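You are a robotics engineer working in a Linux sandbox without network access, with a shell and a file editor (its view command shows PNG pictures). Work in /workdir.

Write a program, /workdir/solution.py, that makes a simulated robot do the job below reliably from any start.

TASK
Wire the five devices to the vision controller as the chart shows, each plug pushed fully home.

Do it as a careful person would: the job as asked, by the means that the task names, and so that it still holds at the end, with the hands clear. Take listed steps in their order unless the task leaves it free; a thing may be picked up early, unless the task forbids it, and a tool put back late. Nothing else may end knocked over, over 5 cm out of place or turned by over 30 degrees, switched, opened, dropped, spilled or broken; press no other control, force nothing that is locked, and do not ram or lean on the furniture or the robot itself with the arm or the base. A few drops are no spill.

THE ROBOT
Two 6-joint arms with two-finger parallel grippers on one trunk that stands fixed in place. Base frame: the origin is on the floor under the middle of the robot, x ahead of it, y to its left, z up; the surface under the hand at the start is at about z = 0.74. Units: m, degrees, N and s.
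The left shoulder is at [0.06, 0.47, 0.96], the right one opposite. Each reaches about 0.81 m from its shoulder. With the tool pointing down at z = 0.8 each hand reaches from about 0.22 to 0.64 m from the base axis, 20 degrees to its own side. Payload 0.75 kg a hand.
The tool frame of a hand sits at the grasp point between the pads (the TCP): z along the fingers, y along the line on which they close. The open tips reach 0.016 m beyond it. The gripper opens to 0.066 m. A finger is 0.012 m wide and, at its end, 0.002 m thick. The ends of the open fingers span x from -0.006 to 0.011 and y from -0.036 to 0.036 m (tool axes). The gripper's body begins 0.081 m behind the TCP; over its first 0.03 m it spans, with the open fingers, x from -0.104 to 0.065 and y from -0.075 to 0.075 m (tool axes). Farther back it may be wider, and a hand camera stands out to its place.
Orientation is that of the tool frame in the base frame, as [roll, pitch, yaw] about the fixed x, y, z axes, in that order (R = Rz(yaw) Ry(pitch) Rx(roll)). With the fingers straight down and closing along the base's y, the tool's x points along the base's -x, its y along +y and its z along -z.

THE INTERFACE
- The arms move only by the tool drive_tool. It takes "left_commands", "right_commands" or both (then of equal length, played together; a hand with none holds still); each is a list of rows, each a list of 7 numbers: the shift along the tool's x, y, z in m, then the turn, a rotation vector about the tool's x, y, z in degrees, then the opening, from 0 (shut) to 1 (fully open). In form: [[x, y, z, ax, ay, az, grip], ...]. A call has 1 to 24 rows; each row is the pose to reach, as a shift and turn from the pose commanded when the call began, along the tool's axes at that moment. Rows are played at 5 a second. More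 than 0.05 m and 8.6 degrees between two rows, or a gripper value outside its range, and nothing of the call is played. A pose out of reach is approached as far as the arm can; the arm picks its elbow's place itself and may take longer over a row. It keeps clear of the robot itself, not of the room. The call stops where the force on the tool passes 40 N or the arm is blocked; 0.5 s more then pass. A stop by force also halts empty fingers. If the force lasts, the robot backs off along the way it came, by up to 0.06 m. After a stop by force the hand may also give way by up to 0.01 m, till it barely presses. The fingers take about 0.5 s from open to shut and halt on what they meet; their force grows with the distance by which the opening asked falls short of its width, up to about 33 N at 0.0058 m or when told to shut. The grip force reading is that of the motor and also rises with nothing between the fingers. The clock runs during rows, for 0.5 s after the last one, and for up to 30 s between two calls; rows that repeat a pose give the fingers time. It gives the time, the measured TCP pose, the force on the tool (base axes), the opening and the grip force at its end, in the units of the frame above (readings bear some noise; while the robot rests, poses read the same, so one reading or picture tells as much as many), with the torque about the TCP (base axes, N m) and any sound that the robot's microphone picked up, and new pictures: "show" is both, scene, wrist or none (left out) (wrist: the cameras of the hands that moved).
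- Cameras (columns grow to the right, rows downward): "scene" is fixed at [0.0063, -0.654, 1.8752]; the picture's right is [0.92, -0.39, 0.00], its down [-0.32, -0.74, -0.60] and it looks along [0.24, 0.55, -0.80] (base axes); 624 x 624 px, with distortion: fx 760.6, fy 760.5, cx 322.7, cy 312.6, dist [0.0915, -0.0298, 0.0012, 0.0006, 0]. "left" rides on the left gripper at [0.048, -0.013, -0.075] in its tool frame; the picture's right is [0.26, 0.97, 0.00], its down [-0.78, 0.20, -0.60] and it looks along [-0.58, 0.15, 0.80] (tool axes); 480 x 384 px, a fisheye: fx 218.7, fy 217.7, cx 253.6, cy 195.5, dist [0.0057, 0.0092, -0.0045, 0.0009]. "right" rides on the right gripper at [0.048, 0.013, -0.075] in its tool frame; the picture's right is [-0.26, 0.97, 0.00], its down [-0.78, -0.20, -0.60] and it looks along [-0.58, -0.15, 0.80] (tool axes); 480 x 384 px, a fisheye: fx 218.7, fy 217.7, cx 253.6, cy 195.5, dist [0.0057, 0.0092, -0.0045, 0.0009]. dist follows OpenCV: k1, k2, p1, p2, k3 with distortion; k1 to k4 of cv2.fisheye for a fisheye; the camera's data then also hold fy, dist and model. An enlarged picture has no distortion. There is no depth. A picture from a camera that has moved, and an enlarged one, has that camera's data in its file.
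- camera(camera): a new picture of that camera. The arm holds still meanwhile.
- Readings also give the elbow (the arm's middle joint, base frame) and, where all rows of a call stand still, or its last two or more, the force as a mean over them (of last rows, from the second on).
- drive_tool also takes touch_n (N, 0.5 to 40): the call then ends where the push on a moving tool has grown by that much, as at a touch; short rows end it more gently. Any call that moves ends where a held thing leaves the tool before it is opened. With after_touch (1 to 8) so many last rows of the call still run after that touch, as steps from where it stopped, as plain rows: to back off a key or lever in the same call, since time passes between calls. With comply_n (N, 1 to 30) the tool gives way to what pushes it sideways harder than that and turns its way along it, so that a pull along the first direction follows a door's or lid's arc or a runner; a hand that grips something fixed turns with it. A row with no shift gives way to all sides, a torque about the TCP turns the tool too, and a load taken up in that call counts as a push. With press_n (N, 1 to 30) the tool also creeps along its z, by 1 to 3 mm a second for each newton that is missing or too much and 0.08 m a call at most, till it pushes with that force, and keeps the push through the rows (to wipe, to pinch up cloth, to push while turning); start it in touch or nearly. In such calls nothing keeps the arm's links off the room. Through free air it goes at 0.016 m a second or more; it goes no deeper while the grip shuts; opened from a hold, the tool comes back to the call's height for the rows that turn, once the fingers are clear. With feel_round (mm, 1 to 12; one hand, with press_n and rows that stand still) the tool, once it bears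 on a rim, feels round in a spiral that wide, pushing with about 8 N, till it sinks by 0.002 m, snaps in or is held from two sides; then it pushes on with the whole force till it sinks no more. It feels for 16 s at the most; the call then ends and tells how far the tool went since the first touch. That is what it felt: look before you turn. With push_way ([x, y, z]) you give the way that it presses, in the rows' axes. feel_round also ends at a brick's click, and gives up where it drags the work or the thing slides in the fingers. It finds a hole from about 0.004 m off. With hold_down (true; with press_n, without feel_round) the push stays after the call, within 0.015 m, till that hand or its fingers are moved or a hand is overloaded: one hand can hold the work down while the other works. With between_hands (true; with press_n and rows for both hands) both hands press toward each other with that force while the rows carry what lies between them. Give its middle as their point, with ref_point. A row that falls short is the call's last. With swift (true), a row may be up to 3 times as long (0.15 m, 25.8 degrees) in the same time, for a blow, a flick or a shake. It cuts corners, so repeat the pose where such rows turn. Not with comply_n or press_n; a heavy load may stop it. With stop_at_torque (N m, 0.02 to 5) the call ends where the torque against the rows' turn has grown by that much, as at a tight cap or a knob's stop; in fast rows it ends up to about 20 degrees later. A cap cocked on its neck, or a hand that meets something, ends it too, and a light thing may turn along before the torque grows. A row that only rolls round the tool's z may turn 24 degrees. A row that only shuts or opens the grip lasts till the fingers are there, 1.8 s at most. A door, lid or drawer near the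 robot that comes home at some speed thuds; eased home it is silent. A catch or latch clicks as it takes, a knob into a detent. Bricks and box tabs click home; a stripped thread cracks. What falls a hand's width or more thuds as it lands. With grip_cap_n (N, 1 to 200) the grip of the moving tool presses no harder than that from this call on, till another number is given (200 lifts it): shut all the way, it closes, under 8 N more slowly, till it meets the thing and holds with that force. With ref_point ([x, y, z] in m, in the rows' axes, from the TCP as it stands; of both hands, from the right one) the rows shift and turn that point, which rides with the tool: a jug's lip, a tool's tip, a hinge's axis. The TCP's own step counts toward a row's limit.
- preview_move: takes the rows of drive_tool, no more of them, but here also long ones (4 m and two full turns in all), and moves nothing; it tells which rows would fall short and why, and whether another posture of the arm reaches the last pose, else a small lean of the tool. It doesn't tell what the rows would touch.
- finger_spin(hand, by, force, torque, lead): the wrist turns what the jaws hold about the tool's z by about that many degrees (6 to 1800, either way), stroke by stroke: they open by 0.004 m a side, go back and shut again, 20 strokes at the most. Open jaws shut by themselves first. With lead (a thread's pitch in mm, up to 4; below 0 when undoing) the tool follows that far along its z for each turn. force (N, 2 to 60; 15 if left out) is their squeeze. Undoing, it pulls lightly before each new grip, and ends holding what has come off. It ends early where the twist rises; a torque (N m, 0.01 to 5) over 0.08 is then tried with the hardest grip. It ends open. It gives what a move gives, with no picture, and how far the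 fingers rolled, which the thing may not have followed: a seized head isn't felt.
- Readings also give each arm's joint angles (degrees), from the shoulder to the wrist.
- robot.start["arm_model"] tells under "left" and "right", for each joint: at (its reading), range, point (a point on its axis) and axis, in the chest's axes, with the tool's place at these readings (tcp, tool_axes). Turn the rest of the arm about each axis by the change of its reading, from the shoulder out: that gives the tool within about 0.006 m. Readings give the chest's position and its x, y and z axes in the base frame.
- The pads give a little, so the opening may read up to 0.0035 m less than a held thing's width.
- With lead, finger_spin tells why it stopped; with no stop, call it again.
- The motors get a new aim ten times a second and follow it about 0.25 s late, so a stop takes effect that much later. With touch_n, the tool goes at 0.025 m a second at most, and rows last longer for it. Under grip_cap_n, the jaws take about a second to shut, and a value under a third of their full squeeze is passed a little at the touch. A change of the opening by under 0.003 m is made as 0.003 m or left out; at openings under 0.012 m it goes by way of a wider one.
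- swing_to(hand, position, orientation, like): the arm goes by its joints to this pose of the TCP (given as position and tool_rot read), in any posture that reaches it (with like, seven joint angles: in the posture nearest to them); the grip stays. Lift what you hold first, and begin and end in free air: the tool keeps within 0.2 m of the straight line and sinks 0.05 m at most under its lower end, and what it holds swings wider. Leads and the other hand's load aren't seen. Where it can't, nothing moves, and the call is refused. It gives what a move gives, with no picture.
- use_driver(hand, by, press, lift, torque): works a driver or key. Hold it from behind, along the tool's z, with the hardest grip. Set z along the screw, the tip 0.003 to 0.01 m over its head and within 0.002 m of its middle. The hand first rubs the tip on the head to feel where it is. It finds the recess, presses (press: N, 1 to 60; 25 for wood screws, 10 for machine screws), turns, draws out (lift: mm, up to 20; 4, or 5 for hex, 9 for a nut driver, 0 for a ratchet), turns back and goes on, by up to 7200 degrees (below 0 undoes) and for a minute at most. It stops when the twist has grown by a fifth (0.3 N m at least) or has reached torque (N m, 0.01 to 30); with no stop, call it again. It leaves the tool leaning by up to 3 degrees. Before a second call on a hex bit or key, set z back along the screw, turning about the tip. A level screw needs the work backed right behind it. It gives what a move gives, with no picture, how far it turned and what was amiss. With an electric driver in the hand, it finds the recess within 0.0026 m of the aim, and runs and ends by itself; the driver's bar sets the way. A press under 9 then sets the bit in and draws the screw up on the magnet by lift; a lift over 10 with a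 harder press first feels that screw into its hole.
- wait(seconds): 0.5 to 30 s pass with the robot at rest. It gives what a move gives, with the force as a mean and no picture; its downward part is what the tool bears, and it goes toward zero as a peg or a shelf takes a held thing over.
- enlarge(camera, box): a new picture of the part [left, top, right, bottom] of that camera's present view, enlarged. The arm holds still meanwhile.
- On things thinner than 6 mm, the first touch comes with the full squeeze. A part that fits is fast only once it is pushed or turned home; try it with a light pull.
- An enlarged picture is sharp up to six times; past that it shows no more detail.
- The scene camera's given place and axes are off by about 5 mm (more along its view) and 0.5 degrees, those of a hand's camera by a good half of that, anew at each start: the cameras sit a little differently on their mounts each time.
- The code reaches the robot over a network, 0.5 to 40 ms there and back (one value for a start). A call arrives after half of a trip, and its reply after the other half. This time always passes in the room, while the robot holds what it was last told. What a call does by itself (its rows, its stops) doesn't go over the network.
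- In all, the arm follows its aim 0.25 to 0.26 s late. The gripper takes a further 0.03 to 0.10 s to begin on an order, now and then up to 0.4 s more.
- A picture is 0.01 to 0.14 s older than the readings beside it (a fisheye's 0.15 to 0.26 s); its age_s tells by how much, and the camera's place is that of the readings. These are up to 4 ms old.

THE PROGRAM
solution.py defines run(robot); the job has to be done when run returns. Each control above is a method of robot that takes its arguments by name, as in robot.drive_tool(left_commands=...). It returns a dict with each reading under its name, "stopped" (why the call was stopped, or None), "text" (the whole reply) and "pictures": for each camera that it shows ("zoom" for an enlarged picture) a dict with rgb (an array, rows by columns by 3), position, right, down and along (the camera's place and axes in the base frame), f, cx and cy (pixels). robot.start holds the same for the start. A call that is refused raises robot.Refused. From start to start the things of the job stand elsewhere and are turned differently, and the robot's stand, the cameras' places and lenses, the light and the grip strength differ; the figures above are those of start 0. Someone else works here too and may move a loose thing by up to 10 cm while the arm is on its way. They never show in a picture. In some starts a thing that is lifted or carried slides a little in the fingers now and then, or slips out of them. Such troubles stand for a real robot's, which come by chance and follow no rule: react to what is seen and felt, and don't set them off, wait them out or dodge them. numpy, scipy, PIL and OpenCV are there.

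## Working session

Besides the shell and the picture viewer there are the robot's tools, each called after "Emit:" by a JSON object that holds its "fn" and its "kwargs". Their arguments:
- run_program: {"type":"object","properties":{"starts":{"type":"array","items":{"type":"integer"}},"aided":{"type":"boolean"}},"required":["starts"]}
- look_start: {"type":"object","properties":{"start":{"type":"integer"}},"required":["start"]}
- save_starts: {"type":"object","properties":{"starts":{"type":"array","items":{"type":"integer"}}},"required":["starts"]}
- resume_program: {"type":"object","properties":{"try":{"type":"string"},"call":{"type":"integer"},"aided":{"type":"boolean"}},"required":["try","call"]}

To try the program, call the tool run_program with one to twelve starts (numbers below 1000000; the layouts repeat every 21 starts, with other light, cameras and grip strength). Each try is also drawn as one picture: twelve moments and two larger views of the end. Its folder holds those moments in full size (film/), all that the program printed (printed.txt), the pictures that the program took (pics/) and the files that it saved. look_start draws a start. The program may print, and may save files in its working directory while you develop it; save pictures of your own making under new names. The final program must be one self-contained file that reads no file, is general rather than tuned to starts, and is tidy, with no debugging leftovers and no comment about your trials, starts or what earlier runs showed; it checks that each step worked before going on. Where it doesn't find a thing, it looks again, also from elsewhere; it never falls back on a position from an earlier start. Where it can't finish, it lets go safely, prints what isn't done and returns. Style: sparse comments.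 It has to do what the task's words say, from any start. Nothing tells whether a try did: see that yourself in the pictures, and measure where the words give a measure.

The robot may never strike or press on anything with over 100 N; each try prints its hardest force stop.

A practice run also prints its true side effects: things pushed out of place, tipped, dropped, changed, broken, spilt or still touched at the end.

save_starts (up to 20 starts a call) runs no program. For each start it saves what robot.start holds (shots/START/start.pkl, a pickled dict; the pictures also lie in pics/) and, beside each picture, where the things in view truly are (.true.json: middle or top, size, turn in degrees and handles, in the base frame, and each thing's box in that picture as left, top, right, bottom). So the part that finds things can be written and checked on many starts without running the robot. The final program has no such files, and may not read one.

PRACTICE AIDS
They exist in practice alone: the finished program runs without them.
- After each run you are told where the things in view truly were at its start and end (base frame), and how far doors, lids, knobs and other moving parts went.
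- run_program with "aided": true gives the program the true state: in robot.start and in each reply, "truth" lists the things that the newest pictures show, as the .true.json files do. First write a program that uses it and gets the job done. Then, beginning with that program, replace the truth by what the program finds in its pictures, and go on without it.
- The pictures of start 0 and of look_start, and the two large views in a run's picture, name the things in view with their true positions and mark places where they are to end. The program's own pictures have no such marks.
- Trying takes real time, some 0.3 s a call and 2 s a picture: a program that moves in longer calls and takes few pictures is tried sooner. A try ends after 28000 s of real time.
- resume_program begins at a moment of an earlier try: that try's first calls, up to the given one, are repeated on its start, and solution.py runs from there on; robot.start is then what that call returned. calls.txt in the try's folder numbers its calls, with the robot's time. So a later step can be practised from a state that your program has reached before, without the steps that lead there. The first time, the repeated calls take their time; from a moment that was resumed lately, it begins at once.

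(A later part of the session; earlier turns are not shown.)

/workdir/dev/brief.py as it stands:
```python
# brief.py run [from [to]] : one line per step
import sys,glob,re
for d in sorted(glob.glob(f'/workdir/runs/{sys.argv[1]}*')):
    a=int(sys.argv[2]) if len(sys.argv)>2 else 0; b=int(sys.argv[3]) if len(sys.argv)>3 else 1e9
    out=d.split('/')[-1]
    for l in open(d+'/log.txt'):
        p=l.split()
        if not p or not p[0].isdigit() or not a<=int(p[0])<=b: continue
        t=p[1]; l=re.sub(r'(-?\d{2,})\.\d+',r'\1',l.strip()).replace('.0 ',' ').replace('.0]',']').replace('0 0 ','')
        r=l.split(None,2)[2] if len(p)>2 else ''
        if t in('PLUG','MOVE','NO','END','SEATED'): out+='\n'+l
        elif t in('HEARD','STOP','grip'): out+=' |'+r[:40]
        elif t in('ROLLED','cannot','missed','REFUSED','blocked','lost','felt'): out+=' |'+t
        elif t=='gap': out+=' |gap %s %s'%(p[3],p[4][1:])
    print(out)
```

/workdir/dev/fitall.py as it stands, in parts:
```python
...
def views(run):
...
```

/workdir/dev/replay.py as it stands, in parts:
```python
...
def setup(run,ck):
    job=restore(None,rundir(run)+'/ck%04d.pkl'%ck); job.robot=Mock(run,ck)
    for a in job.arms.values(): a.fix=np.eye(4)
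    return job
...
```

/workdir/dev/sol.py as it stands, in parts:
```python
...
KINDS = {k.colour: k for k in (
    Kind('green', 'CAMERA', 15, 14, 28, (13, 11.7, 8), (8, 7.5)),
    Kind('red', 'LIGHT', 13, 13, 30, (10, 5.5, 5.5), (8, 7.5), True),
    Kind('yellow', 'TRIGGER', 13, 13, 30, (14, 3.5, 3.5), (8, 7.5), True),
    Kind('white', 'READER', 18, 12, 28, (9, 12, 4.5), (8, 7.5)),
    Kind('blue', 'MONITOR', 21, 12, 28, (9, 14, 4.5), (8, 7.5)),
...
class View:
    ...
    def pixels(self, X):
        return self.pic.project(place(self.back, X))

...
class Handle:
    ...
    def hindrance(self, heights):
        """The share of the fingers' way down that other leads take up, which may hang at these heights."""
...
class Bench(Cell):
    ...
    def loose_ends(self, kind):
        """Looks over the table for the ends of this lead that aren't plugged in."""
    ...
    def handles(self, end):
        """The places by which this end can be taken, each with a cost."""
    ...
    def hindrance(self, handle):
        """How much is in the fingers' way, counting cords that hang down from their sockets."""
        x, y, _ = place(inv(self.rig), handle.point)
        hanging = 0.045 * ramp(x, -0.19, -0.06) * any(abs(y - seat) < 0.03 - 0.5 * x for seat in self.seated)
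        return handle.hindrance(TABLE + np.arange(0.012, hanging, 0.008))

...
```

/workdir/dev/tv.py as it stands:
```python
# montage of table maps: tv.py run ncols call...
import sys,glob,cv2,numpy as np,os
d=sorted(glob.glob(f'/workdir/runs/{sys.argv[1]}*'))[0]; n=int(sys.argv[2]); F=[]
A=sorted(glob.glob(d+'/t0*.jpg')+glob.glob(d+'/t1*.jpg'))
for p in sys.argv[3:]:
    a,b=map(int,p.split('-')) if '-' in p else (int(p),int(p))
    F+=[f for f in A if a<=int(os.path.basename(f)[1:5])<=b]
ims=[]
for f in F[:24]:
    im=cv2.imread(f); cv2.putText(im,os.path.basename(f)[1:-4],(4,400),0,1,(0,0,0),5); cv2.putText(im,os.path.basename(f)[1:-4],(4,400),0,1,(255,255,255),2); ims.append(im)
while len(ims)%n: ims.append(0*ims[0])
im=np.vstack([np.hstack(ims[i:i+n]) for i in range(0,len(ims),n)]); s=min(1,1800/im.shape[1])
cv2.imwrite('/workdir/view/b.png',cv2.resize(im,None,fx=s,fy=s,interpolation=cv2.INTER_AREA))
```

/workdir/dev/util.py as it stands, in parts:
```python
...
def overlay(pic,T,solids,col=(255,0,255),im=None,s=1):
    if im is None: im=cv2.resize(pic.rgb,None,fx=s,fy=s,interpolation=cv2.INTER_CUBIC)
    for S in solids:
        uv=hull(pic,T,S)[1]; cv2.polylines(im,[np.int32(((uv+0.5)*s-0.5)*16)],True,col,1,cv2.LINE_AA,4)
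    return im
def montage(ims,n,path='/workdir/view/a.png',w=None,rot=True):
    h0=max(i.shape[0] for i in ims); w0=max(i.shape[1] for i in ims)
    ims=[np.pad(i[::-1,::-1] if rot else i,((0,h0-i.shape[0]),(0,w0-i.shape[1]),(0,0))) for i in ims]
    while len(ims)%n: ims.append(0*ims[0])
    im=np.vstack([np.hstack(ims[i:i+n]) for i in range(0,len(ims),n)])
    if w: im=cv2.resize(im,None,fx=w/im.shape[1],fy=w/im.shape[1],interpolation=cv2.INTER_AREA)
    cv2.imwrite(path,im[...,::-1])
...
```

Emit:
{"fn": "run_program", "kwargs": {"starts": [0,1,3,4,5,6,7,8]}}

```text
start 0: the program ran to its end; ended at 1095 s after 759 calls; force stops 1, the hardest at 40 N; side effects: none; picture: runs/017_start0/film.png
truly, at the start (base frame, m): green lead middle [0.24, -0.104, 0.743]; green plug middle [0.185, 0.074, 0.747], turned 11.0 degrees; green plug middle [0.229, 0.07, 0.747], turned 11.0 degrees; red lead middle [0.327, -0.289, 0.743]; red plug middle [0.373, -0.124, 0.746], turned -23.0 degrees; red plug middle [0.407, -0.151, 0.746], turned -23.0 degrees; yellow lead middle [0.264, 0.194, 0.743]; yellow plug middle [0.291, 0.037, 0.746], turned -170.0 degrees; yellow plug middle [0.33, 0.057, 0.746], turned -170.0 degrees; white lead middle [0.38, 0.204, 0.743]; white plug middle [0.381, 0.065, 0.746], turned -143.0 degrees; white plug middle [0.407, 0.1, 0.746], turned -143.0 degrees; blue lead middle [0.353, 0.351, 0.743]; blue plug middle [0.305, 0.197, 0.746], turned 170.0 degrees; blue plug middle [0.348, 0.201, 0.746], turned 170.0 degrees
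truly, at the end (base frame, m): green lead middle [0.344, 0.265, 0.757]; green plug middle [0.503, 0.425, 0.782], turned -90.0 degrees; green plug middle [0.503, 0.116, 0.782], turned -90.0 degrees; red lead middle [0.453, 0.134, 0.762]; red plug middle [0.501, 0.072, 0.782], turned -90.0 degrees; red plug middle [0.501, 0.33, 0.782], turned -89.0 degrees; yellow lead middle [0.358, 0.13, 0.758]; yellow plug middle [0.503, 0.028, 0.782], turned -90.0 degrees; yellow plug middle [0.503, 0.238, 0.782], turned -90.0 degrees; white lead middle [0.418, -0.012, 0.766]; white plug middle [0.501, -0.145, 0.782], turned -91.0 degrees; white plug middle [0.501, -0.016, 0.782], turned -89.0 degrees; blue lead middle [0.357, -0.167, 0.762]; blue plug middle [0.501, -0.28, 0.782], turned -91.0 degrees; blue plug middle [0.501, -0.06, 0.783], turned -90.0 degrees
All ten plugs are home.

start 1: the program ran to its end; ended at 1115 s after 761 calls; force stops 1, the hardest at 40 N; side effects: none; picture: runs/017_start1/film.png
truly, at the start (base frame, m): green lead middle [0.245, -0.289, 0.743]; green plug middle [0.208, -0.106, 0.747], turned 5.0 degrees; green plug middle [0.251, -0.114, 0.747], turned 5.0 degrees; red lead middle [0.32, -0.175, 0.743]; red plug middle [0.323, -0.003, 0.746], turned -8.0 degrees; red plug middle [0.363, -0.021, 0.746], turned -8.0 degrees; yellow lead middle [0.268, 0.204, 0.743]; yellow plug middle [0.204, 0.06, 0.746], turned 153.0 degrees; yellow plug middle [0.247, 0.051, 0.746], turned 153.0 degrees; white lead middle [0.489, 0.211, 0.743]; white plug middle [0.458, 0.08, 0.746], turned 164.0 degrees; white plug middle [0.501, 0.08, 0.746], turned 164.0 degrees; blue lead middle [0.342, 0.291, 0.743]; blue plug middle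 [0.291, 0.137, 0.746], turned 169.0 degrees; blue plug middle [0.334, 0.141, 0.746], turned 169.0 degrees
truly, at the end (base frame, m): green lead middle [0.185, 0.1, 0.664]; green plug middle [0.15, 0.105, 0.387], turned -28.0 degrees; green plug middle [0.364, 0.077, 0.748], turned 178.0 degrees; red lead middle [0.384, 0.082, 0.758]; red plug middle [0.501, 0.28, 0.782], turned -90.0 degrees; red plug middle [0.5, 0.021, 0.781], turned -88.0 degrees; yellow lead middle [0.357, 0.076, 0.761]; yellow plug middle [0.503, -0.022, 0.782], turned -90.0 degrees; yellow plug middle [0.503, 0.188, 0.782], turned -90.0 degrees; white lead middle [0.377, -0.139, 0.755]; white plug middle [0.501, -0.194, 0.782], turned -91.0 degrees; white plug middle [0.501, -0.066, 0.782], turned -89.0 degrees; blue lead middle [0.418, -0.16, 0.766]; blue plug middle [0.501, -0.11, 0.782], turned -89.0 degrees; blue plug middle [0.5, -0.329, 0.782], turned -95.0 degrees
Not done: green lead to the device's CAMERA socket; green lead to the controller's CAMERA socket

start 3: the program ran to its end; ended at 1135 s after 745 calls; force stops 0; side effects: none; picture: runs/017_start3/film.png
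truly, at the start (base frame, m): green lead middle [0.32, -0.22, 0.743]; green plug middle [0.194, -0.082, 0.747], turned 36.0 degrees; green plug middle [0.236, -0.067, 0.747], turned 36.0 degrees; red lead middle [0.482, -0.369, 0.743]; red plug middle [0.462, -0.198, 0.746], turned 0.0 degrees; red plug middle [0.505, -0.21, 0.746], turned 0.0 degrees; yellow lead middle [0.276, 0.147, 0.743]; yellow plug middle [0.303, -0.013, 0.746], turned -163.0 degrees; yellow plug middle [0.34, 0.01, 0.746], turned -163.0 degrees; white lead middle [0.487, 0.078, 0.745]; white plug middle [0.451, -0.04, 0.746], turned 146.0 degrees; white plug middle [0.493, -0.053, 0.746], turned 146.0 degrees; blue lead middle [0.441, 0.184, 0.743]; blue plug middle [0.41, 0.025, 0.746], turned 176.0 degrees; blue plug middle [0.453, 0.034, 0.746], turned 176.0 degrees
truly, at the end (base frame, m): green lead middle [0.424, 0.165, 0.773]; green plug middle [0.503, 0.374, 0.782], turned -87.0 degrees; green plug middle [0.503, 0.066, 0.782], turned -90.0 degrees; red lead middle [0.365, 0.131, 0.757]; red plug middle [0.5, 0.279, 0.782], turned -88.0 degrees; red plug middle [0.501, 0.022, 0.782], turned -90.0 degrees; yellow lead middle [0.38, 0.096, 0.76]; yellow plug middle [0.503, 0.188, 0.782], turned -90.0 degrees; yellow plug middle [0.502, -0.021, 0.782], turned -92.0 degrees; white lead middle [0.375, -0.14, 0.759]; white plug middle [0.501, -0.195, 0.782], turned -90.0 degrees; white plug middle [0.501, -0.066, 0.782], turned -90.0 degrees; blue lead middle [0.392, -0.029, 0.764]; blue plug middle [0.501, -0.11, 0.782], turned -90.0 degrees; blue plug middle [0.337, -0.111, 0.753], turned -85.0 degrees
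Not done: blue lead to the device's MONITOR socket

start 4: the program ran to its end; ended at 858 s after 596 calls; force stops 1, the hardest at 40 N; side effects: none; picture: runs/017_start4/film.png
truly, at the start (base frame, m): green lead middle [0.312, -0.182, 0.743]; green plug middle [0.332, 0.002, 0.747], turned -10.0 degrees; green plug middle [0.37, -0.017, 0.747], turned -12.0 degrees; red lead middle [0.431, -0.145, 0.744]; red plug middle [0.433, 0.026, 0.746], turned 180.0 degrees; red plug middle [0.476, 0.003, 0.747], turned 163.0 degrees; yellow lead middle [0.248, 0.355, 0.743]; yellow plug middle [0.212, 0.197, 0.746], turned 174.0 degrees; yellow plug middle [0.255, 0.205, 0.746], turned 174.0 degrees; white lead middle [0.426, 0.266, 0.743]; white plug middle [0.448, 0.128, 0.746], turned -163.0 degrees; white plug middle [0.484, 0.152, 0.746], turned -163.0 degrees; blue lead middle [0.335, 0.238, 0.743]; blue plug middle [0.317, 0.077, 0.746], turned -179.0 degrees; blue plug middle [0.358, 0.09, 0.746], turned -179.0 degrees
truly, at the end (base frame, m): green lead middle [0.364, 0.224, 0.761]; green plug middle [0.503, 0.066, 0.782], turned -90.0 degrees; green plug middle [0.503, 0.375, 0.782], turned -90.0 degrees; red lead middle [0.369, 0.148, 0.759]; red plug middle [0.501, 0.28, 0.782], turned 90.0 degrees; red plug middle [0.501, 0.022, 0.782], turned 90.0 degrees; yellow lead middle [0.357, 0.088, 0.759]; yellow plug middle [0.503, -0.022, 0.782], turned -90.0 degrees; yellow plug middle [0.503, 0.188, 0.782], turned -90.0 degrees; white lead middle [0.374, -0.127, 0.759]; white plug middle [0.501, -0.195, 0.781], turned -90.0 degrees; white plug middle [0.501, -0.066, 0.782], turned -90.0 degrees; blue lead middle [0.435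, -0.179, 0.764]; blue plug middle [0.501, -0.11, 0.781], turned -90.0 degrees; blue plug middle [0.501, -0.328, 0.782], turned -95.0 degrees
All ten plugs are home.

start 5: the program ran to its end; ended at 1017 s after 683 calls; force stops 0; side effects: none; picture: runs/017_start5/film.png
truly, at the start (base frame, m): green lead middle [0.262, -0.259, 0.743]; green plug middle [0.221, -0.077, 0.747], turned 6.0 degrees; green plug middle [0.265, -0.084, 0.747], turned 6.0 degrees; red lead middle [0.445, -0.22, 0.743]; red plug middle [0.383, -0.06, 0.746], turned 14.0 degrees; red plug middle [0.427, -0.061, 0.746], turned 14.0 degrees; yellow lead middle [0.287, 0.222, 0.743]; yellow plug middle [0.189, 0.093, 0.746], turned 150.0 degrees; yellow plug middle [0.232, 0.082, 0.746], turned 150.0 degrees; white lead middle [0.4, 0.144, 0.744]; white plug middle [0.449, 0.015, 0.746], turned -158.0 degrees; white plug middle [0.479, 0.043, 0.746], turned -149.0 degrees; blue lead middle [0.382, 0.168, 0.745]; blue plug middle [0.319, 0.012, 0.746], turned 166.0 degrees; blue plug middle [0.365, 0.026, 0.746], turned 159.0 degrees
truly, at the end (base frame, m): green lead middle [0.312, 0.138, 0.75]; green plug middle [0.401, 0.347, 0.747], turned -24.0 degrees; green plug middle [0.504, 0.066, 0.782], turned -90.0 degrees; red lead middle [0.462, 0.082, 0.771]; red plug middle [0.501, 0.022, 0.782], turned 95.0 degrees; red plug middle [0.501, 0.28, 0.782], turned -90.0 degrees; yellow lead middle [0.357, 0.086, 0.759]; yellow plug middle [0.503, -0.022, 0.782], turned -90.0 degrees; yellow plug middle [0.503, 0.188, 0.782], turned -90.0 degrees; white lead middle [0.385, -0.126, 0.76]; white plug middle [0.501, -0.066, 0.782], turned -90.0 degrees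; white plug middle [0.5, -0.194, 0.781], turned -93.0 degrees; blue lead middle [0.356, -0.215, 0.759]; blue plug middle [0.501, -0.329, 0.782], turned -93.0 degrees; blue plug middle [0.5, -0.11, 0.782], turned -91.0 degrees
Not done: green lead to the device's CAMERA socket

start 6: the program ran to its end; ended at 933 s after 621 calls; force stops 0; side effects: none; picture: runs/017_start6/film.png
truly, at the start (base frame, m): green lead middle [0.229, -0.252, 0.743]; green plug middle [0.239, -0.066, 0.747], turned -10.0 degrees; green plug middle [0.279, -0.085, 0.747], turned -10.0 degrees; red lead middle [0.318, -0.237, 0.743]; red plug middle [0.352, -0.068, 0.746], turned -18.0 degrees; red plug middle [0.388, -0.093, 0.746], turned -18.0 degrees; yellow lead middle [0.24, 0.266, 0.743]; yellow plug middle [0.2, 0.109, 0.746], turned 173.0 degrees; yellow plug middle [0.243, 0.115, 0.746], turned 173.0 degrees; white lead middle [0.411, 0.197, 0.744]; white plug middle [0.432, 0.059, 0.746], turned -163.0 degrees; white plug middle [0.468, 0.082, 0.746], turned -163.0 degrees; blue lead middle [0.361, 0.236, 0.743]; blue plug middle [0.306, 0.083, 0.746], turned 168.0 degrees; blue plug middle [0.35, 0.087, 0.746], turned 168.0 degrees
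truly, at the end (base frame, m): green lead middle [0.374, 0.021, 0.759]; green plug middle [0.412, 0.18, 0.752], turned -12.0 degrees; green plug middle [0.503, 0.066, 0.782], turned -90.0 degrees; red lead middle [0.35, 0.144, 0.758]; red plug middle [0.5, 0.28, 0.782], turned -89.0 degrees; red plug middle [0.5, 0.022, 0.782], turned -91.0 degrees; yellow lead middle [0.36, 0.084, 0.753]; yellow plug middle [0.503, -0.022, 0.782], turned -91.0 degrees; yellow plug middle [0.503, 0.188, 0.781], turned -89.0 degrees; white lead middle [0.375, -0.144, 0.761]; white plug middle [0.501, -0.066, 0.782], turned 91.0 degrees; white plug middle [0.501, -0.195, 0.782], turned 90.0 degrees; blue lead middle [0.36, -0.196, 0.758]; blue plug middle [0.501, -0.33, 0.782], turned -91.0 degrees; blue plug middle [0.501, -0.11, 0.782], turned -91.0 degrees
Not done: green lead to the device's CAMERA socket

start 7: the program ran to its end; ended at 1365 s after 949 calls; force stops 1, the hardest at 40 N; side effects: none; picture: runs/017_start7/film.png
truly, at the start (base frame, m): green lead middle [0.22, -0.306, 0.743]; green plug middle [0.206, -0.12, 0.747], turned -2.0 degrees; green plug middle [0.247, -0.134, 0.747], turned -2.0 degrees; red lead middle [0.353, -0.178, 0.743]; red plug middle [0.307, -0.013, 0.746], turned 9.0 degrees; red plug middle [0.35, -0.018, 0.746], turned 9.0 degrees; yellow lead middle [0.317, 0.255, 0.743]; yellow plug middle [0.204, 0.138, 0.746], turned 143.0 degrees; yellow plug middle [0.245, 0.123, 0.746], turned 143.0 degrees; white lead middle [0.479, 0.228, 0.743]; white plug middle [0.436, 0.104, 0.746], turned 156.0 degrees; white plug middle [0.479, 0.098, 0.746], turned 156.0 degrees; blue lead middle [0.405, 0.171, 0.744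]; blue plug middle [0.396, 0.013, 0.746], turned -174.0 degrees; blue plug middle [0.437, 0.03, 0.746], turned -174.0 degrees
truly, at the end (base frame, m): green lead middle [0.234, 0.319, 0.698]; green plug middle [0.125, 0.299, 0.451], turned 22.0 degrees; green plug middle [0.503, 0.374, 0.782], turned -88.0 degrees; red lead middle [0.414, 0.173, 0.76]; red plug middle [0.501, 0.022, 0.782], turned -91.0 degrees; red plug middle [0.5, 0.28, 0.782], turned -90.0 degrees; yellow lead middle [0.359, 0.099, 0.757]; yellow plug middle [0.503, -0.022, 0.782], turned -90.0 degrees; yellow plug middle [0.503, 0.188, 0.782], turned -90.0 degrees; white lead middle [0.461, -0.096, 0.759]; white plug middle [0.501, -0.194, 0.782], turned -91.0 degrees; white plug middle [0.501, -0.067, 0.782], turned -87.0 degrees; blue lead middle [0.358, -0.213, 0.758]; blue plug middle [0.501, -0.33, 0.782], turned -91.0 degrees; blue plug middle [0.501, -0.11, 0.782], turned -90.0 degrees
Not done: green lead to the controller's CAMERA socket

start 8: the program ran to its end; ended at 1181 s after 815 calls; force stops 1, the hardest at 40 N; side effects: none; picture: runs/017_start8/film.png
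truly, at the start (base frame, m): green lead middle [0.301, -0.248, 0.744]; green plug middle [0.212, -0.084, 0.747], turned 22.0 degrees; green plug middle [0.257, -0.081, 0.747], turned 22.0 degrees; red lead middle [0.338, -0.311, 0.744]; red plug middle [0.367, -0.147, 0.746], turned -12.0 degrees; red plug middle [0.395, -0.157, 0.746], turned -13.0 degrees; yellow lead middle [0.422, 0.109, 0.743]; yellow plug middle [0.308, -0.007, 0.746], turned 143.0 degrees; yellow plug middle [0.349, -0.023, 0.746], turned 143.0 degrees; white lead middle [0.397, 0.177, 0.745]; white plug middle [0.444, 0.046, 0.746], turned -153.0 degrees; white plug middle [0.474, 0.076, 0.746], turned -150.0 degrees; blue lead middle [0.279, 0.219, 0.743]; blue plug middle [0.283, 0.056, 0.746], turned -173.0 degrees; blue plug middle [0.322, 0.076, 0.746], turned -165.0 degrees
truly, at the end (base frame, m): green lead middle [0.19, 0.249, 0.647]; green plug middle [0.149, 0.227, 0.37], turned 14.0 degrees; green plug middle [0.348, 0.28, 0.747], turned -143.0 degrees; red lead middle [0.381, 0.144, 0.757]; red plug middle [0.501, 0.022, 0.782], turned -90.0 degrees; red plug middle [0.501, 0.279, 0.781], turned -90.0 degrees; yellow lead middle [0.368, 0.084, 0.759]; yellow plug middle [0.503, 0.188, 0.782], turned -90.0 degrees; yellow plug middle [0.503, -0.022, 0.782], turned -91.0 degrees; white lead middle [0.383, -0.136, 0.76]; white plug middle [0.501, -0.066, 0.782], turned -90.0 degrees; white plug middle [0.501, -0.195, 0.781], turned -89.0 degrees; blue lead middle [0.377, -0.229, 0.757]; blue plug middle [0.501, -0.329, 0.782], turned -94.0 degrees; blue plug middle [0.376, -0.345, 0.751], turned 152.0 degrees
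Not done: green lead to the device's CAMERA socket; green lead to the controller's CAMERA socket; blue lead to the controller's MONITOR socket
```

```bash
cd /workdir; python3 dev/brief.py 017_start0 | cut -c1-150;  python3 dev/brief.py 017_start1 | cut -c1-150; python3 dev/brief.py 017_start3 | cut -c1-150
```

```text
017_start0
38 PLUG white left -0.066 5.98 [420 87 -50] 0.016 [40 -8 0] |17 |snap |gap 0.982 -0.1
72 PLUG white right -0.195 2.05 [441 -106 -20] 0.016 [25 0 -0] |16 |snap |felt |gap 0.983 0.4
98 MOVE red right 2.22 [409 -139 70] (0.016, 0.0) [20 0] to [375 90 746 66] |11
113 PLUG red left 0.28 3.02 [370 88 80] 0.016 [20] |11 |snap |gap 0.877 -0.2
142 MOVE red right 2.71 [305 8.1 120] (0.021, 0.0) [30 0] to [360 120 746 72] |11
158 PLUG red left 0.022 2.86 [356 103 80] 0.016 [25 0 0] |11 |snap |gap 0.732 0.2
188 MOVE blue left 1.89 [350 186 -100] (0.016, 0.0) [30 0] to [315 -90 746 -76] |19
203 PLUG blue right -0.11 3.6 [304 -90 -100] 0.016 [3-0] |19 |felt |snap |gap 0.958 -0.3 |right stopped in row 4 (right hand): the
238 MOVE blue left 2.29 [289 172 -160] (0.016, 0.0) [20 0] to [315 -90 746 -75] |19
254 PLUG blue right -0.33 2.1 [310 -92 -80] 0.016 [2-0] |19 |snap |gap 0.873 0.4
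285 PLUG yellow left 0.188 2.2 [334 40 -70] 0.016 [20] |11 |snap |gap 1 0.3
315 PLUG yellow left -0.022 3.48 [293 19 -80] 0.016 [25 0 0] |11 |felt |snap |gap 1 0.2
353 MOVE green left 4.07 [229 81 100] (0.016, 0.005) [10 10] to [315 150 747 78] |14
368 PLUG green left 0.066 4.85 [312 148 80] 0.016 [30] |13 |snap |gap 1 0.4
399 MOVE green right 16 [201 -47 118] cord 0.105 [20 30] to [265 11 744 386] |2.6 |right stopped in row 4 (right hand): the
417 MOVE green left 11 [205 -18 -63] cord 0.085 [10 -30] to [246 105 744 -3-89] |0
435 MOVE green left 10 [215 -35 -58] cord 0.105 [-10 -10] to [252 85 743 -1-83] |3.2
453 MOVE green left 2.86 [239 227 90] (0.016, 0.005) [10 10] to [285 240 747 77] |14
468 PLUG green left 0.375 3.53 [283 244 80] 0.016 [20] |13 |snap |gap 0.984 0.5 |gap 0.85 0.1 |gap 0.148 -0.6 |gap 0.81 -0.6 |gap 0.965 -1.9 |gap 1 -0
541 PLUG white right -0.195 2.09 [508 -141 -20] 0.016 [3-0]
549 PLUG white right -0.195 3.68 [509 -141 -20] 0.021 [3-0]
559 MOVE white right 4.43 [463 -114 -55] cord 0.015 [10 0] to [380 -135 742 -86] |2.6 |pop |gap 1 0.0 |gap 0.81 0.4 |gap 0.964 -0.2 |gap 1 0.0 |gap 0.
598 PLUG white right -0.195 2.04 [402 -168 -60] 0.016 [25 0 -0] |16 |missed |snap |felt |gap 0.436 5.2
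642 PLUG white right -0.195 4.07 [505 -147 -20] 0.016 [3-0]
654 PLUG white right -0.195 5.04 [510 -143 -10] 0.016 [3-0]
662 MOVE white right 4.86 [466 -126 -52] cord 0.015 [20 0] to [376 -154 742 -86]
670 MOVE white right 5.52 [454 -99 -71] cord 0.045 [0 0] to [376 -126 742 -101] |2.6 |pop |gap 1 -0.1 |gap 0.81 0.4 |gap 0.964 -0.2 |gap 1 -0.1 |gap 0
707 PLUG white right -0.195 3.02 [411 -174 -50] 0.016 [25 0 -0] |17 |snap |felt |gap 0.455 5.6 |gap 0.836 -0.0 |gap 1 0.1 |gap 0.814 0.5 |gap 0.964 -0
757 SEATED 10 {'green': 7, 'red': 4, 'yellow': 2, 'white': 11, 'blue': 4}
759 END real 2.02e+03 cpu 111
017_start1
44 MOVE white left 3.89 [457 65 -100] (0.016, 0.0) [20 10] to [390 -90 746 -89] |17
61 PLUG white right -0.195 3.64 [391 -93 -90] 0.016 [2-0] |16 |snap |felt |gap 1 0.3
91 PLUG white right -0.066 4.33 [506 35 0] 0.016 [30 8 -0] |17 |felt |missed |snap |felt |gap 1 0.1
136 PLUG red left 0.28 7.38 [361 -24 60] 0.021 [20 -20 0] |11 |snap |gap 0.882 0.6
168 PLUG red left 0.022 6.14 [509 70 50] 0.021 [30 -20 0] |11 |snap |gap 0.923 -0.8
198 MOVE blue left 4.33 [290 124 -100] (0.016, 0.0) [30 0] to [345 -90 746 -87] |19
215 PLUG blue right -0.11 3.26 [374 -81 -100] 0.016 [2-0] |19 |snap |felt |gap 0.825 0.4
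242 PLUG blue right -0.33 2.36 [262 65 150] 0.016 [2-0]
249 PLUG blue right -0.33 3.99 [263 67 150] 0.021 [2-0]
256 MOVE blue right 4.97 [262 67 150] (0.011, 0.0) [20 0] to [270 -75 746 -167] |20
273 PLUG blue right -0.33 2.14 [270 -79 -150] 0.016 [2-0] |20 |snap |gap 1 -0.9
302 PLUG yellow left 0.188 2.4 [234 47 -120] 0.016 [30] |11 |snap |gap 0.981 0.2
334 PLUG yellow left -0.022 5.93 [205 59 -110] 0.016 [30 -20 -15] |11 |missed |felt |snap |gap 0.982 0.2
395 MOVE green right 4.65 [253 -100 90] (0.016, 0.0) [20 10] to [315 90 747 78] |14
410 PLUG green left 0.066 5.61 [314 83 80] 0.016 [25 0 0] |14 |snap |gap 1 0.3
437 MOVE green right 6.27 [206 -89 90] (0.016, 0.0) [20 30] to [300 90 747 59] |right stopped in row 1 (right hand): the |5.7 |ROLLED
456 MOVE green left 10 [211 -35 -156] cord 0.035 [30 0] to [353 190 742 90]
472 MOVE green left 11 [201 -38 -164] cord 0.025 [30 0] to [326 185 742 88]
488 MOVE green left 12 [254 -10 -156] cord 0.085 [10 0] to [379 203 742 103] |3.4 |pop |gap 1 -0.9 |gap 0.982 -0.4 |gap 0.79 0.0 |gap 1 -0.3 |gap 1 0.
534 MOVE green left 6.23 [398 103 -10] (0.016, 0.0) [20 0] to [375 195 747 17] |12 |ROLLED
553 MOVE green left 11 [338 110 -3] cord 0.025 [10 33] to [345 76 748 -33 0 -13] |3
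576 MOVE green left 5.31 [381 67 -20] (0.023, 0.005) [10 0] to [375 180 747 15] |12 |ROLLED
595 MOVE green left 11 [331 85 -16] cord 0.015 [10 33] to [356 63 748 -33 0 -19] |2.7
618 MOVE green left 6.5 [384 47 -30] (0.016, 0.0) [20 0] to [405 75 747 -20] |12 |ROLLED
637 MOVE green left 11 [225 58 -163] cord 0.025 [20 0] to [294 147 742 -176]
653 MOVE green left 5.32 [372 64 -20] (0.016, 0.005) [10 0] to [405 75 747 -15] |12 |ROLLED
672 MOVE green left 12 [214 112 -150] cord 0.015 [30 0] to [319 164 742 169]
688 MOVE green left 11 [323 80 -12] cord 0.015 [10 33] to [358 113 748 -33 0 -24] |0
708 MOVE green left 8.4 [376 72 -20] (0.016, 0.0) [20 0] to [405 90 747 -16] |12 |ROLLED |gap 1 -0.9 |gap 0.983 -0.4 |gap 0.817 -0.0 |gap 0.965 -0.3 |
759 SEATED 8 {'green': 16, 'red': 2, 'yellow': 2, 'white': 3, 'blue': 6}
761 END real 2.08e+03 cpu 112
017_start3
40 MOVE white right 4.26 [458 -54 -120] (0.016, 0.0) [-20 0] to [420 -225 746 -104] |16
59 PLUG white right -0.195 3.63 [425 -139 -110] 0.016 [2-0] |16 |snap |gap 1 -0.7
88 PLUG white right -0.066 5.55 [519 -83 -40] 0.021 [40 8 -0] |17 |felt |missed |felt |snap |gap 0.988 0.1
139 MOVE red right 7.42 [473 -187 90] (0.023, 0.005) [30 0] to [360 135 746 83]
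151 MOVE red right 8.06 [473 -240 88] cord 0.015 [10 0] to [354 66 742 81]
165 MOVE red right 8.49 [471 -270 85] cord 0.045 [10 0] to [347 52 742 78] |3.2
184 PLUG red left 0.28 4.49 [365 133 80] 0.016 [25 0 0] |11 |snap |gap 0.889 0.2
210 PLUG red right 0.022 3.79 [448 -239 -70] 0.016 [315] |11 |snap |gap 0.906 -0.5
240 MOVE blue right 5.89 [439 -11 -100] (0.011, 0.0) [-10 0] to [420 -165 746 -97]
246 MOVE blue left 6.44 [453 60 -100] cord 0.035 [0 0] to [348 -18 742 -92] |2.9
263 PLUG blue right -0.11 3.07 [429 -36 -40] 0.016 [25 0 -0] |20 |snap |gap 0.821 0.4
292 MOVE blue right 4.3 [349 -108 -130] (0.021, 0.0) [-20 10] to [405 -165 746 -90] |20
310 PLUG blue right -0.33 3.03 [406 -61 10] 0.016 [2-0] |11 |ROLLED
323 MOVE blue right 3.87 [364 -79 77] cord 0.015 [10 -33] to [311 -107 748 33 0 68]
336 MOVE blue right 5.88 [393 -112 -159] cord 0.065 [0 -33] to [333 -145 748 33 0 -173]
346 MOVE blue right 5.74 [365 -89 107] cord 0.025 [0 -33] to [311 -116 748 33 0 96] |3.2
362 PLUG yellow left 0.188 4.58 [326 -8.1 -60] 0.016 [25 0 0] |11 |felt |snap |gap 1 -0.3
398 MOVE yellow left 1.26 [353 0.6 -70] (0.016, 0.0) [20 0] to [300 -90 746 -65] |11
414 PLUG yellow left -0.022 4.05 [293 -89 -100] 0.016 [3-15] |11 |snap |gap 1 -0.3
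444 MOVE green right 5.91 [239 -58 110] (0.016, 0.0) [20 10] to [405 105 747 67] |14
459 MOVE green left 7.96 [397 102 80] (0.016, 0.0) [20 0] to [375 240 747 84] |14
474 MOVE green left 2.96 [372 239 90] (0.016, 0.005) [10 0] to [375 285 747 87] |14
489 MOVE green left 9.54 [183 -77 150] (0.016, 0.005) [20 30] to [315 180 747 79] |cannot
497 MOVE green left 4.59 [375 282 90] (0.011, 0.0) [20 0] to [375 330 747 88] |14
512 PLUG green left 0.066 5.63 [377 328 90] 0.016 [30] |14 |snap |gap 1 0.3
544 MOVE green right 10 [185 -83 180] (0.021, 0.0) [30 0] to [300 180 747 86] |cannot
558 MOVE green left 11 [186 -84 180] (0.016, 0.0) [20 10] to [330 195 747 79] |cannot
568 PLUG blue right -0.33 2.9 [359 -51 50] 0.016 [2-0]
576 PLUG blue right -0.33 5.17 [359 -51 50] 0.021 [2-0]
584 MOVE blue right 4.5 [359 -51 50] (0.011, 0.0) [20 0] to [360 -135 746 107]
592 MOVE blue right 4.33 [329 -93 80] cord 0.015 [10 0] to [366 -186 742 122] |2.9
609 PLUG blue right -0.33 2.61 [352 -112 110] 0.021 [2-0]
617 MOVE blue right 3.29 [352 -112 110] (0.023, 0.005) [10 0] to [330 -150 746 115]
625 PLUG blue right -0.33 4.93 [347 -116 120] 0.016 [2-0]
633 MOVE blue right 3.6 [372 -160 128] cord 0.015 [10 0] to [360 -192 742 132] |3.2
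654 MOVE green left 11 [236 -74 -170] cord 0.015 [10 0] to [359 173 742 88] |2.9
675 PLUG green left 0.375 3.83 [358 250 90] 0.016 [20] |14 |snap |gap 0.983 0.2 |gap 0.968 -1.4 |gap 1 -0.0 |gap 0.833 -0.5 |gap 0.967 -0.3 |gap 1 -0.
743 SEATED 9 {'green': 10, 'red': 5, 'yellow': 3, 'white': 3, 'blue': 16}
745 END real 2.07e+03 cpu 132
```

```bash
cd /workdir && sed -i "s/elif t=='gap': out+=' |gap %s %s'%(p\[3\],p\[4\]\[1:\])/elif t=='gap' and (float(p[3])<0.7 or abs(float(p[4][1:]))>1.2): out+=' |gap %s %s'%(p[3],p[4][1:])/; s/r\[:40\]/r[:8]/; s/\.replace('0 0 ','')/.replace(' 0 0 ',' ')/" dev/brief.py; for s in 4 5 6 7 8; do python3 dev/brief.py 017_start$s | cut -c1-130 | grep -vE "^[0-9]+ PLUG .*\] \|[0-9]+ \|snap$"; done
```

```text
017_start4
40 MOVE white left 3.36 [457 114 -70] (0.016, 0.0) [20 0] to [405 -90 746 -67] |17
85 MOVE white left 5.65 [508 115 40] (0.021, 0.0) [30 -10] to [405 -105 746 -62] |17
101 MOVE white right 1.19 [432 -73 10] (0.016, 0.0) [20 0] to [405 -105 746 4.8] |17
117 PLUG white right -0.066 2.92 [412 -85 30] 0.016 [25 0 -0] |17 |missed |felt |missed |snap
224 MOVE blue left 1.69 [379 38 -80] (0.016, 0.0) [20 0] to [300 -75 746 -76] |19
266 PLUG blue right -0.11 2.64 [221 -12 -160] 0.016 [25 0 -0] |20 |snap |felt
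322 PLUG yellow left -0.022 7.19 [195 165 -110] 0.016 [30 -30 -15] |11 |missed |left sto |missed
373 MOVE yellow right 6.58 [470 -5.2 -6.9] cord 0.025 [30 0] to [374 -183 742 -66]
381 MOVE yellow right 6.98 [440 -0.4 -12] cord 0.055 [20 0] to [356 -160 742 -66]
389 MOVE yellow right 7.55 [480 -6.6 -5.8] cord 0.015 [10 10] to [381 -191 743 10 0 -66] |6.5
434 MOVE green right 5.16 [357 -10 70] (0.016, 0.005) [10 0] to [345 90 747 79] |14
449 MOVE green left 3.03 [364 8.3 40] (0.016, 0.005) [10 0] to [405 150 747 46] |14
465 MOVE green left 3.03 [361 115 60] (0.016, 0.005) [10 0] to [345 225 747 66] |14
481 MOVE green left 3.27 [342 227 70] (0.016, 0.005) [10 0] to [345 270 747 71] |14
496 MOVE green left 3.41 [343 266 70] (0.016, 0.005) [10 0] to [360 315 747 68] |14
594 SEATED 10 {'green': 7, 'red': 2, 'yellow': 6, 'white': 5, 'blue': 3}
596 END real 1.69e+03 cpu 92
017_start5
40 MOVE white left 3.15 [491 32 -60] (0.016, 0.0) [30 10] to [360 -105 746 -75] |17
55 PLUG white right -0.066 3.22 [473 -75 -40] 0.016 [25 0 -0] |17 |felt |missed |snap |gap 0.518 3.5
96 PLUG white right -0.195 4.35 [338 -126 -120] 0.016 [25 -8 -0] |17 |snap |felt
127 PLUG red right 0.022 6.25 [428 -44 100] 0.016 [30 -10 15]
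133 MOVE red right 3.91 [429 -44 100] (0.011, 0.0) [20 0] to [375 105 746 82]
139 MOVE red right 6 [441 -96 106] cord 0.015 [0 0] to [305 51 742 98] |2.4
156 PLUG red left 0.28 5.25 [293 93 110] 0.016 [20 10 0] |11 |snap |gap 0.577 3.0
182 MOVE red right 5.78 [426 -93 156] cord 0.045 [10 0] to [280 10 742 100] |2.7
198 MOVE red left 1.82 [330 62 40] (0.016, 0.005) [10 0] to [300 105 746 38] |11
244 MOVE blue left 2.44 [284 -0.6 -110] (0.016, 0.0) [20 0] to [315 -90 746 -73] |20
259 PLUG blue right -0.33 3.08 [312 -87 -80] 0.016 [20 0 -0] |20 |snap |gap 0.517 4.8
287 PLUG blue right -0.11 2.92 [375 -76 -20] 0.016 [30 0 -0]
293 PLUG blue right -0.11 5.19 [375 -76 -20] 0.021 [30 0 -0]
299 MOVE blue right 4.74 [374 -76 -20] (0.011, 0.0) [20 0] to [390 -165 746 -52]
305 MOVE blue right 4.63 [307 -54 -6.8] cord 0.035 [10 0] to [357 -111 742 -36] |2.4
322 PLUG blue right -0.11 2.2 [428 -127 -10] 0.016 [30 0 -0] |19 |snap |felt
410 MOVE green right 2.96 [273 -75 90] (0.016, 0.005) [10 0] to [315 105 747 80]
422 MOVE green right 3.96 [280 -74 90] (0.016, 0.005) [10 0] to [315 105 747 82] |13
437 MOVE green left 2.5 [314 103 90] (0.016, 0.005) [10 0] to [360 120 747 77] |13
452 MOVE green right 4.76 [237 -53 70] (0.016, 0.005) [10 10] to [300 105 747 56] |13
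467 MOVE green left 3.41 [295 108 80] (0.016, 0.005) [10 0] to [315 195 747 77] |13
482 MOVE green left 2.51 [350 105 90] (0.016, 0.005) [10 0] to [360 195 747 87] |13
498 MOVE green left 3.03 [321 168 70] (0.016, 0.005) [10 0] to [330 210 747 70] |13
513 MOVE green left 3.7 [331 211 70] (0.016, 0.005) [10 0] to [345 255 747 68] |13
528 MOVE green left 2.35 [360 200 90] (0.016, 0.005) [10 0] to [375 240 747 87] |13
543 PLUG green left 0.066 4.79 [379 240 80] 0.016 [30 0 0] |13 |snap |gap 0.588 4.0
571 MOVE green left 2.67 [345 254 70] (0.016, 0.005) [10 0] to [360 300 747 71] |13
586 MOVE green left 2.64 [361 303 70] (0.016, 0.005) [10 0] to [375 345 747 71] |13
601 MOVE green left 4.22 [376 344 70] (0.016, 0.005) [10 0] to [345 360 747 80] |13
616 MOVE green left 1.97 [349 359 80] (0.016, 0.005) [10 0] to [390 360 747 69] |13
631 MOVE green left 4.66 [392 361 70] (0.009000000000000001, 0.005) [10 0] to [360 360 747 78] |13
646 MOVE green left 2.07 [362 361 80] (0.016, 0.005) [10 0] to [405 360 747 69] |13
681 SEATED 9 {'green': 16, 'red': 7, 'yellow': 2, 'white': 3, 'blue': 7}
683 END real 1.94e+03 cpu 106
017_start6
40 MOVE white left 3.33 [480 69 -70] (0.016, 0.0) [20 10] to [330 -75 746 -82] |17
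55 PLUG white right -0.195 3.49 [324 -51 -80] 0.016 [20 0 -0]
63 PLUG white right -0.195 5.16 [324 -51 -80] 0.021 [20 0 -0]
71 PLUG white right -0.195 5.94 [420 -9 -60] 0.016 [15 8 -0] |11 |ROLLED
84 MOVE white right 5.13 [397 38 -64] cord 0.015 [10 33] to [384 -188 748 -33 0 -87] |3.1
101 PLUG white right -0.066 2.91 [382 -232 -80] 0.016 [30 0 -0] |16 |snap |felt
256 MOVE blue right 3.54 [257 -86 -100] (0.016, 0.005) [10 -10] to [345 -150 746 -73] |0
269 MOVE blue left 3.78 [236 -86 -120] (0.016, 0.0) [30 -10] to [330 -150 746 -69] |20
313 MOVE yellow left 3.91 [255 105 -100] (0.016, 0.005) [10 -10] to [285 120 746 -91] |10
360 MOVE yellow right 5.98 [204 94 -100] (0.016, 0.0) [-10 -30] to [300 -90 746 -77] |11
406 MOVE green right 3.72 [299 -124 60] (0.016, 0.005) [10 0] to [285 45 747 69] |13
453 MOVE green right 13 [236 -203 160] cord 0.165 [20 0] to [347 -62 742 147] |2.6
476 MOVE green right 7.53 [237 -41 122] cord 0.095 [30 0] to [352 40 742 82] |2.6
496 MOVE green left 3.41 [224 109 160] (0.016, 0.005) [10 0] to [420 240 747 97] |13
513 MOVE green left 12 [439 184 20] (0.016, 0.0) [30 0] to [420 225 747 33]
519 MOVE green left 13 [439 183 20] (0.021, 0.0) [30 0] to [420 225 747 33]
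525 MOVE green left 15 [439 183 20] (0.011, 0.0) [30 0] to [420 225 747 33]
531 MOVE green left 16 [439 184 20] (0.016, 0.005) [10 0] to [420 225 747 33]
537 MOVE green left 18 [390 166 15] cord 0.015 [10 0] to [389 317 742 50]
545 MOVE green left 18 [441 185 20] (0.009000000000000001, 0.005) [10 0] to [420 225 747 33]
551 MOVE green left 19 [439 183 20] (0.023, 0.005) [10 0] to [420 225 747 33]
557 MOVE green left 20 [439 183 20] (0.016, 0.0) [30 0] to [420 225 747 33] |13 |ROLLED
570 MOVE green left 16 [431 186 30] (0.021, 0.0) [20 0] to [420 225 747 41] |13 |ROLLED
583 MOVE green left 19 [385 160 27] cord 0.015 [10 33] to [371 205 748 -33 0 17]
591 MOVE green left 22 [386 160 28] cord 0.015 [10 33] to [368 188 748 -33 0 41]
619 SEATED 9 {'green': 16, 'red': 2, 'yellow': 4, 'white': 7, 'blue': 4}
621 END real 1.83e+03 cpu 120
017_start7
40 MOVE white left 4.96 [478 84 -110] (0.016, 0.0) [0 20] to [270 -75 746 -154] |18
55 PLUG white right -0.066 3.86 [280 -63 -150] 0.016 [25 0 -0] |16 |snap |felt
84 MOVE white left 2.26 [377 29 -110] (0.021, 0.0) [30 0] to [405 -105 746 -69] |16
100 PLUG white right -0.195 2.3 [391 -121 -90] 0.016 [25 0 -0] |16 |snap |felt
161 MOVE red right 3.27 [337 6 120] (0.016, 0.005) [10 0] to [270 75 746 152]
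173 MOVE red right 4.67 [338 11 130] (0.011, 0.0) [20 0] to [270 60 746 164] |11
220 PLUG blue right -0.11 6.22 [441 -67 -70] 0.016 [20 8 -0] |20 |missed |felt |missed |right st |snap |gap 0.443 3.9
330 MOVE blue right 12 [496 -98 3] cord 0.295 [20 10] to [379 -142 743 10 0 -17]
344 NO PLAN
354 NO PLAN
360 MOVE blue right 6.62 [443 -90 -11] cord 0.055 [10 0] to [369 -268 742 -91] |2.5 |pop
389 PLUG blue right -0.11 3.28 [383 -344 -80] 0.016 [30 0 -0]
395 MOVE blue right 2.72 [382 -343 -80] (0.011, 0.0) [20 0] to [345 -360 746 -92] |22
443 MOVE yellow left 5.17 [201 133 -120] (0.016, 0.005) [20 -20] to [285 -90 746 -74] |0
456 MOVE yellow left 6.6 [196 135 -120] (0.016, 0.005) [30 -20] to [345 -90 746 -83] |0
469 MOVE yellow left 7.19 [254 244 -115] cord 0.085 [20 0] to [351 18 742 -82] |2.9
486 PLUG yellow right -0.022 3.5 [354 -104 -90] 0.016 [25 0 -0] |11 |felt |snap
529 MOVE green right 5.34 [248 -120 90] (0.016, 0.005) [10 10] to [285 60 747 64] |14
592 MOVE green left 10 [201 345 -172] cord 0.015 [30 -10] to [277 238 743 -10 0 -123] |3.2
616 MOVE green left 13 [207 285 19] cord 0.025 [-20 10] to [282 216 743 10 0 57]
630 MOVE green left 9.55 [275 318 -156] cord 0.105 [10 0] to [338 274 742 -128] |2.9
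654 MOVE green left 13 [207 299 16] cord 0.025 [-20 10] to [282 216 743 10 0 57]
668 MOVE green left 12 [283 323 -160] cord 0.105 [10 0] to [345 283 742 -133] |2.5
692 MOVE green left 9.68 [200 311 -166] cord 0.015 [30 0] to [291 208 742 -115] |2.9
713 PLUG blue right -0.11 2.25 [346 -360 -90] 0.016 [30 0 -0] |19 |snap |felt
746 MOVE green left 10 [200 276 -162] cord 0.015 [30 0] to [291 193 742 -116]
762 MOVE green left 11 [285 307 -160] cord 0.105 [10 0] to [343 269 742 -134] |2.9
786 MOVE green left 12 [285 323 -165] cord 0.105 [10 0] to [344 269 742 -134] |3.2
810 MOVE green left 11 [275 323 -168] cord 0.095 [10 0] to [335 264 742 -136] |2.9
834 MOVE green left 11 [285 325 -166] cord 0.105 [10 0] to [344 269 742 -135] |2.9
858 MOVE green left 10 [201 307 -166] cord 0.015 [30 0] to [291 208 742 -116] |2.9
883 MOVE green left 12 [286 306 -162] cord 0.105 [10 0] to [344 268 742 -137] |2.9
907 MOVE green left 12 [286 321 -167] cord 0.105 [10 0] to [345 268 742 -137] |2.5
947 SEATED 9 {'green': 16, 'red': 4, 'yellow': 5, 'white': 4, 'blue': 9}
949 END real 2.32e+03 cpu 120
017_start8
40 MOVE white left 2.09 [491 63 -60] (0.016, 0.0) [30 0] to [375 -105 746 -71] |17
55 PLUG white right -0.195 3.25 [368 -107 -90] 0.016 [25 0 -0] |17 |snap |felt
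83 PLUG white right -0.066 2.61 [512 -77 20] 0.016 [30 0 -0] |17 |snap |felt
113 MOVE red right 5.45 [396 -196 75] cord 0.015 [10 0] to [343 83 742 68] |3.8
158 MOVE red left 3.53 [339 112 110] (0.016, 0.005) [-10 0] to [375 150 746 79] |0
171 MOVE red left 5.03 [339 112 110] (0.023, 0.005) [-20 0] to [375 150 746 79] |0
214 MOVE blue left 4.63 [296 45 -80] (0.016, 0.0) [20 0] to [330 -90 746 -78] |20
262 MOVE blue right 7.05 [288 73 58] cord 0.025 [10 0] to [425 -193 742 -71] |3.5
281 MOVE blue right 3.9 [486 -191 -90] (0.021, 0.0) [10 10] to [420 -270 746 -110] |0
294 MOVE blue right 5.92 [492 -139 -18] cord 0.025 [20 0] to [427 -229 742 -41] |2.9
311 PLUG blue right -0.11 2.97 [436 -280 -100] 0.016 [20 0 -0]
319 PLUG blue right -0.11 4.59 [435 -281 -100] 0.021 [20 0 -0]
325 MOVE blue right 4.22 [436 -280 -100] (0.011, 0.0) [20 0] to [420 -360 746 -114]
394 MOVE green right 4.66 [239 -90 100] (0.016, 0.005) [10 10] to [330 60 747 58] |14
413 MOVE green left 4.49 [321 59 70] (0.016, 0.005) [10 0] to [345 195 747 68] |14
434 MOVE green left 6.2 [345 195 60] (0.016, 0.005) [10 0] to [375 225 747 57] |13 |ROLLED
453 MOVE green left 15 [232 20 -134] cord 0.065 [10 -10] to [298 58 743 -10 0 -115] |2.9
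476 MOVE green left 6.62 [386 246 50] (0.016, 0.0) [20 0] to [420 285 747 50] |13 |ROLLED
495 MOVE green left 11 [347 197 53] cord 0.025 [10 33] to [330 215 748 -33 0 62] |2.9 |thud
522 MOVE green left 7.37 [201 242 178] cord 0.015 [30 -10] to [279 146 743 -10 0 -132] |3.5
547 MOVE green left 9.58 [413 178 -70] (0.011, 0.0) [20 0] to [420 120 747 -110] |17
562 PLUG blue right -0.11 6.37 [437 -275 -100] 0.021 [20 0 -0]
570 MOVE blue right 4.22 [445 -224 -83] cord 0.015 [10 0] to [442 -313 742 -99] |3.2
587 PLUG blue right -0.11 4.56 [430 -358 -120] 0.016 [25 8 -0]
595 MOVE blue right 3.95 [429 -359 -120] (0.016, 0.005) [10 0] to [375 -360 746 -117]
603 PLUG blue right -0.11 7.07 [429 -358 -120] 0.021 [20 8 -0]
612 MOVE blue right 4.64 [453 -314 -104] cord 0.015 [10 0] to [396 -312 742 -100]
620 MOVE blue right 4.94 [454 -293 -87] cord 0.035 [10 0] to [395 -292 742 -82] |3.5
637 PLUG blue right -0.11 3.36 [377 -356 -130] 0.016 [25 0 -0]
650 MOVE green left 10 [412 177 -70] (0.016, 0.0) [20 0] to [420 120 747 -109] |13 |ROLLED
669 MOVE green left 9.83 [406 220 80] (0.016, 0.0) [20 0] to [420 300 747 80]
681 MOVE green left 11 [205 185 -173] cord 0.015 [30 0] to [282 158 742 -145] |left sto |8.4
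705 MOVE green left 12 [405 172 -80] (0.011, 0.0) [20 0] to [420 120 747 -117]
719 MOVE green left 12 [392 233 -68] cord 0.025 [10 0] to [394 326 742 -56] |2.9 |thud
742 MOVE green left 5.76 [352 278 -110] (0.016, 0.0) [30 0] to [390 270 747 -108] |13 |ROLLED
763 MOVE green left 11 [371 325 -104] cord 0.015 [10 -33] to [413 301 748 33 0 -110]
777 MOVE green left 11 [202 282 -163] cord 0.015 [30 -30] to [276 208 744 -30 0 -123] |3.5 |gap 0.983 -1.3
813 SEATED 7 {'green': 16, 'red': 5, 'yellow': 2, 'white': 3, 'blue': 16}
815 END real 2.01e+03 cpu 128
```

```bash
cd /workdir && python3 dev/tv.py 017_start5 2 410 467 571 616; python3 dev/tv.py 017_start6 2 40 55 453 513; cp view/b.png view/c.png;  python3 dev/tv.py 017_start5 2 410 467 571 616; python3 - <<'E'
import cv2,numpy as np
a=cv2.imread('/workdir/view/b.png');b=cv2.imread('/workdir/view/c.png');cv2.imwrite('/workdir/view/b.png',np.vstack([a,b]))
E
cat > dev/t15.py <<'E'
from replay import *
job=setup(sys.argv[1],int(sys.argv[2])); kind=KINDS[sys.argv[3]]
ends=job.loose_ends(kind); ims=[]
for e in ends:
    for c,h in job.handles(e)[:4]: print(round(c,2),h.back,h.lift,h.along,job.hindrance(h))
    v=e.views[0]; im=v.pic.rgb.copy(); im[(e.images[0]>0.5)&(np.indices(im.shape[:2]).sum(0)%2==0)]=(255,0,255)
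    uv=v.pixels(e.plug[:3,3]).astype(int); im=overlay(v.pic,v.back@e.plug,[kind.body,kind.pin],col=(0,0,0),im=im)
    ims.append(cv2.resize(np.pad(im,((60,60),(60,60),(0,0)))[uv[1]:uv[1]+120,uv[0]:uv[0]+120],None,fx=4,fy=4))
montage(ims,2)
E
cd dev; ls ../runs/017_start5/ck05*; python3 t15.py 017_start5 567 green
```

```text
../runs/017_start5/ck0509.pkl
../runs/017_start5/ck0524.pkl
../runs/017_start5/ck0539.pkl
../runs/017_start5/ck0567.pkl
../runs/017_start5/ck0582.pkl
../runs/017_start5/ck0597.pkl
ends green 0.90 (True, '[345.8 254.2 70.0]', 60)
2.44 0.016 0.005 0.0 0.023492044
3.35 0.009000000000000001 0.005 0.0 0.033644263
4.33 0.023 0.005 0.0 0.058249272
5.01 0.016 0.0 0.0 0.07513612
```

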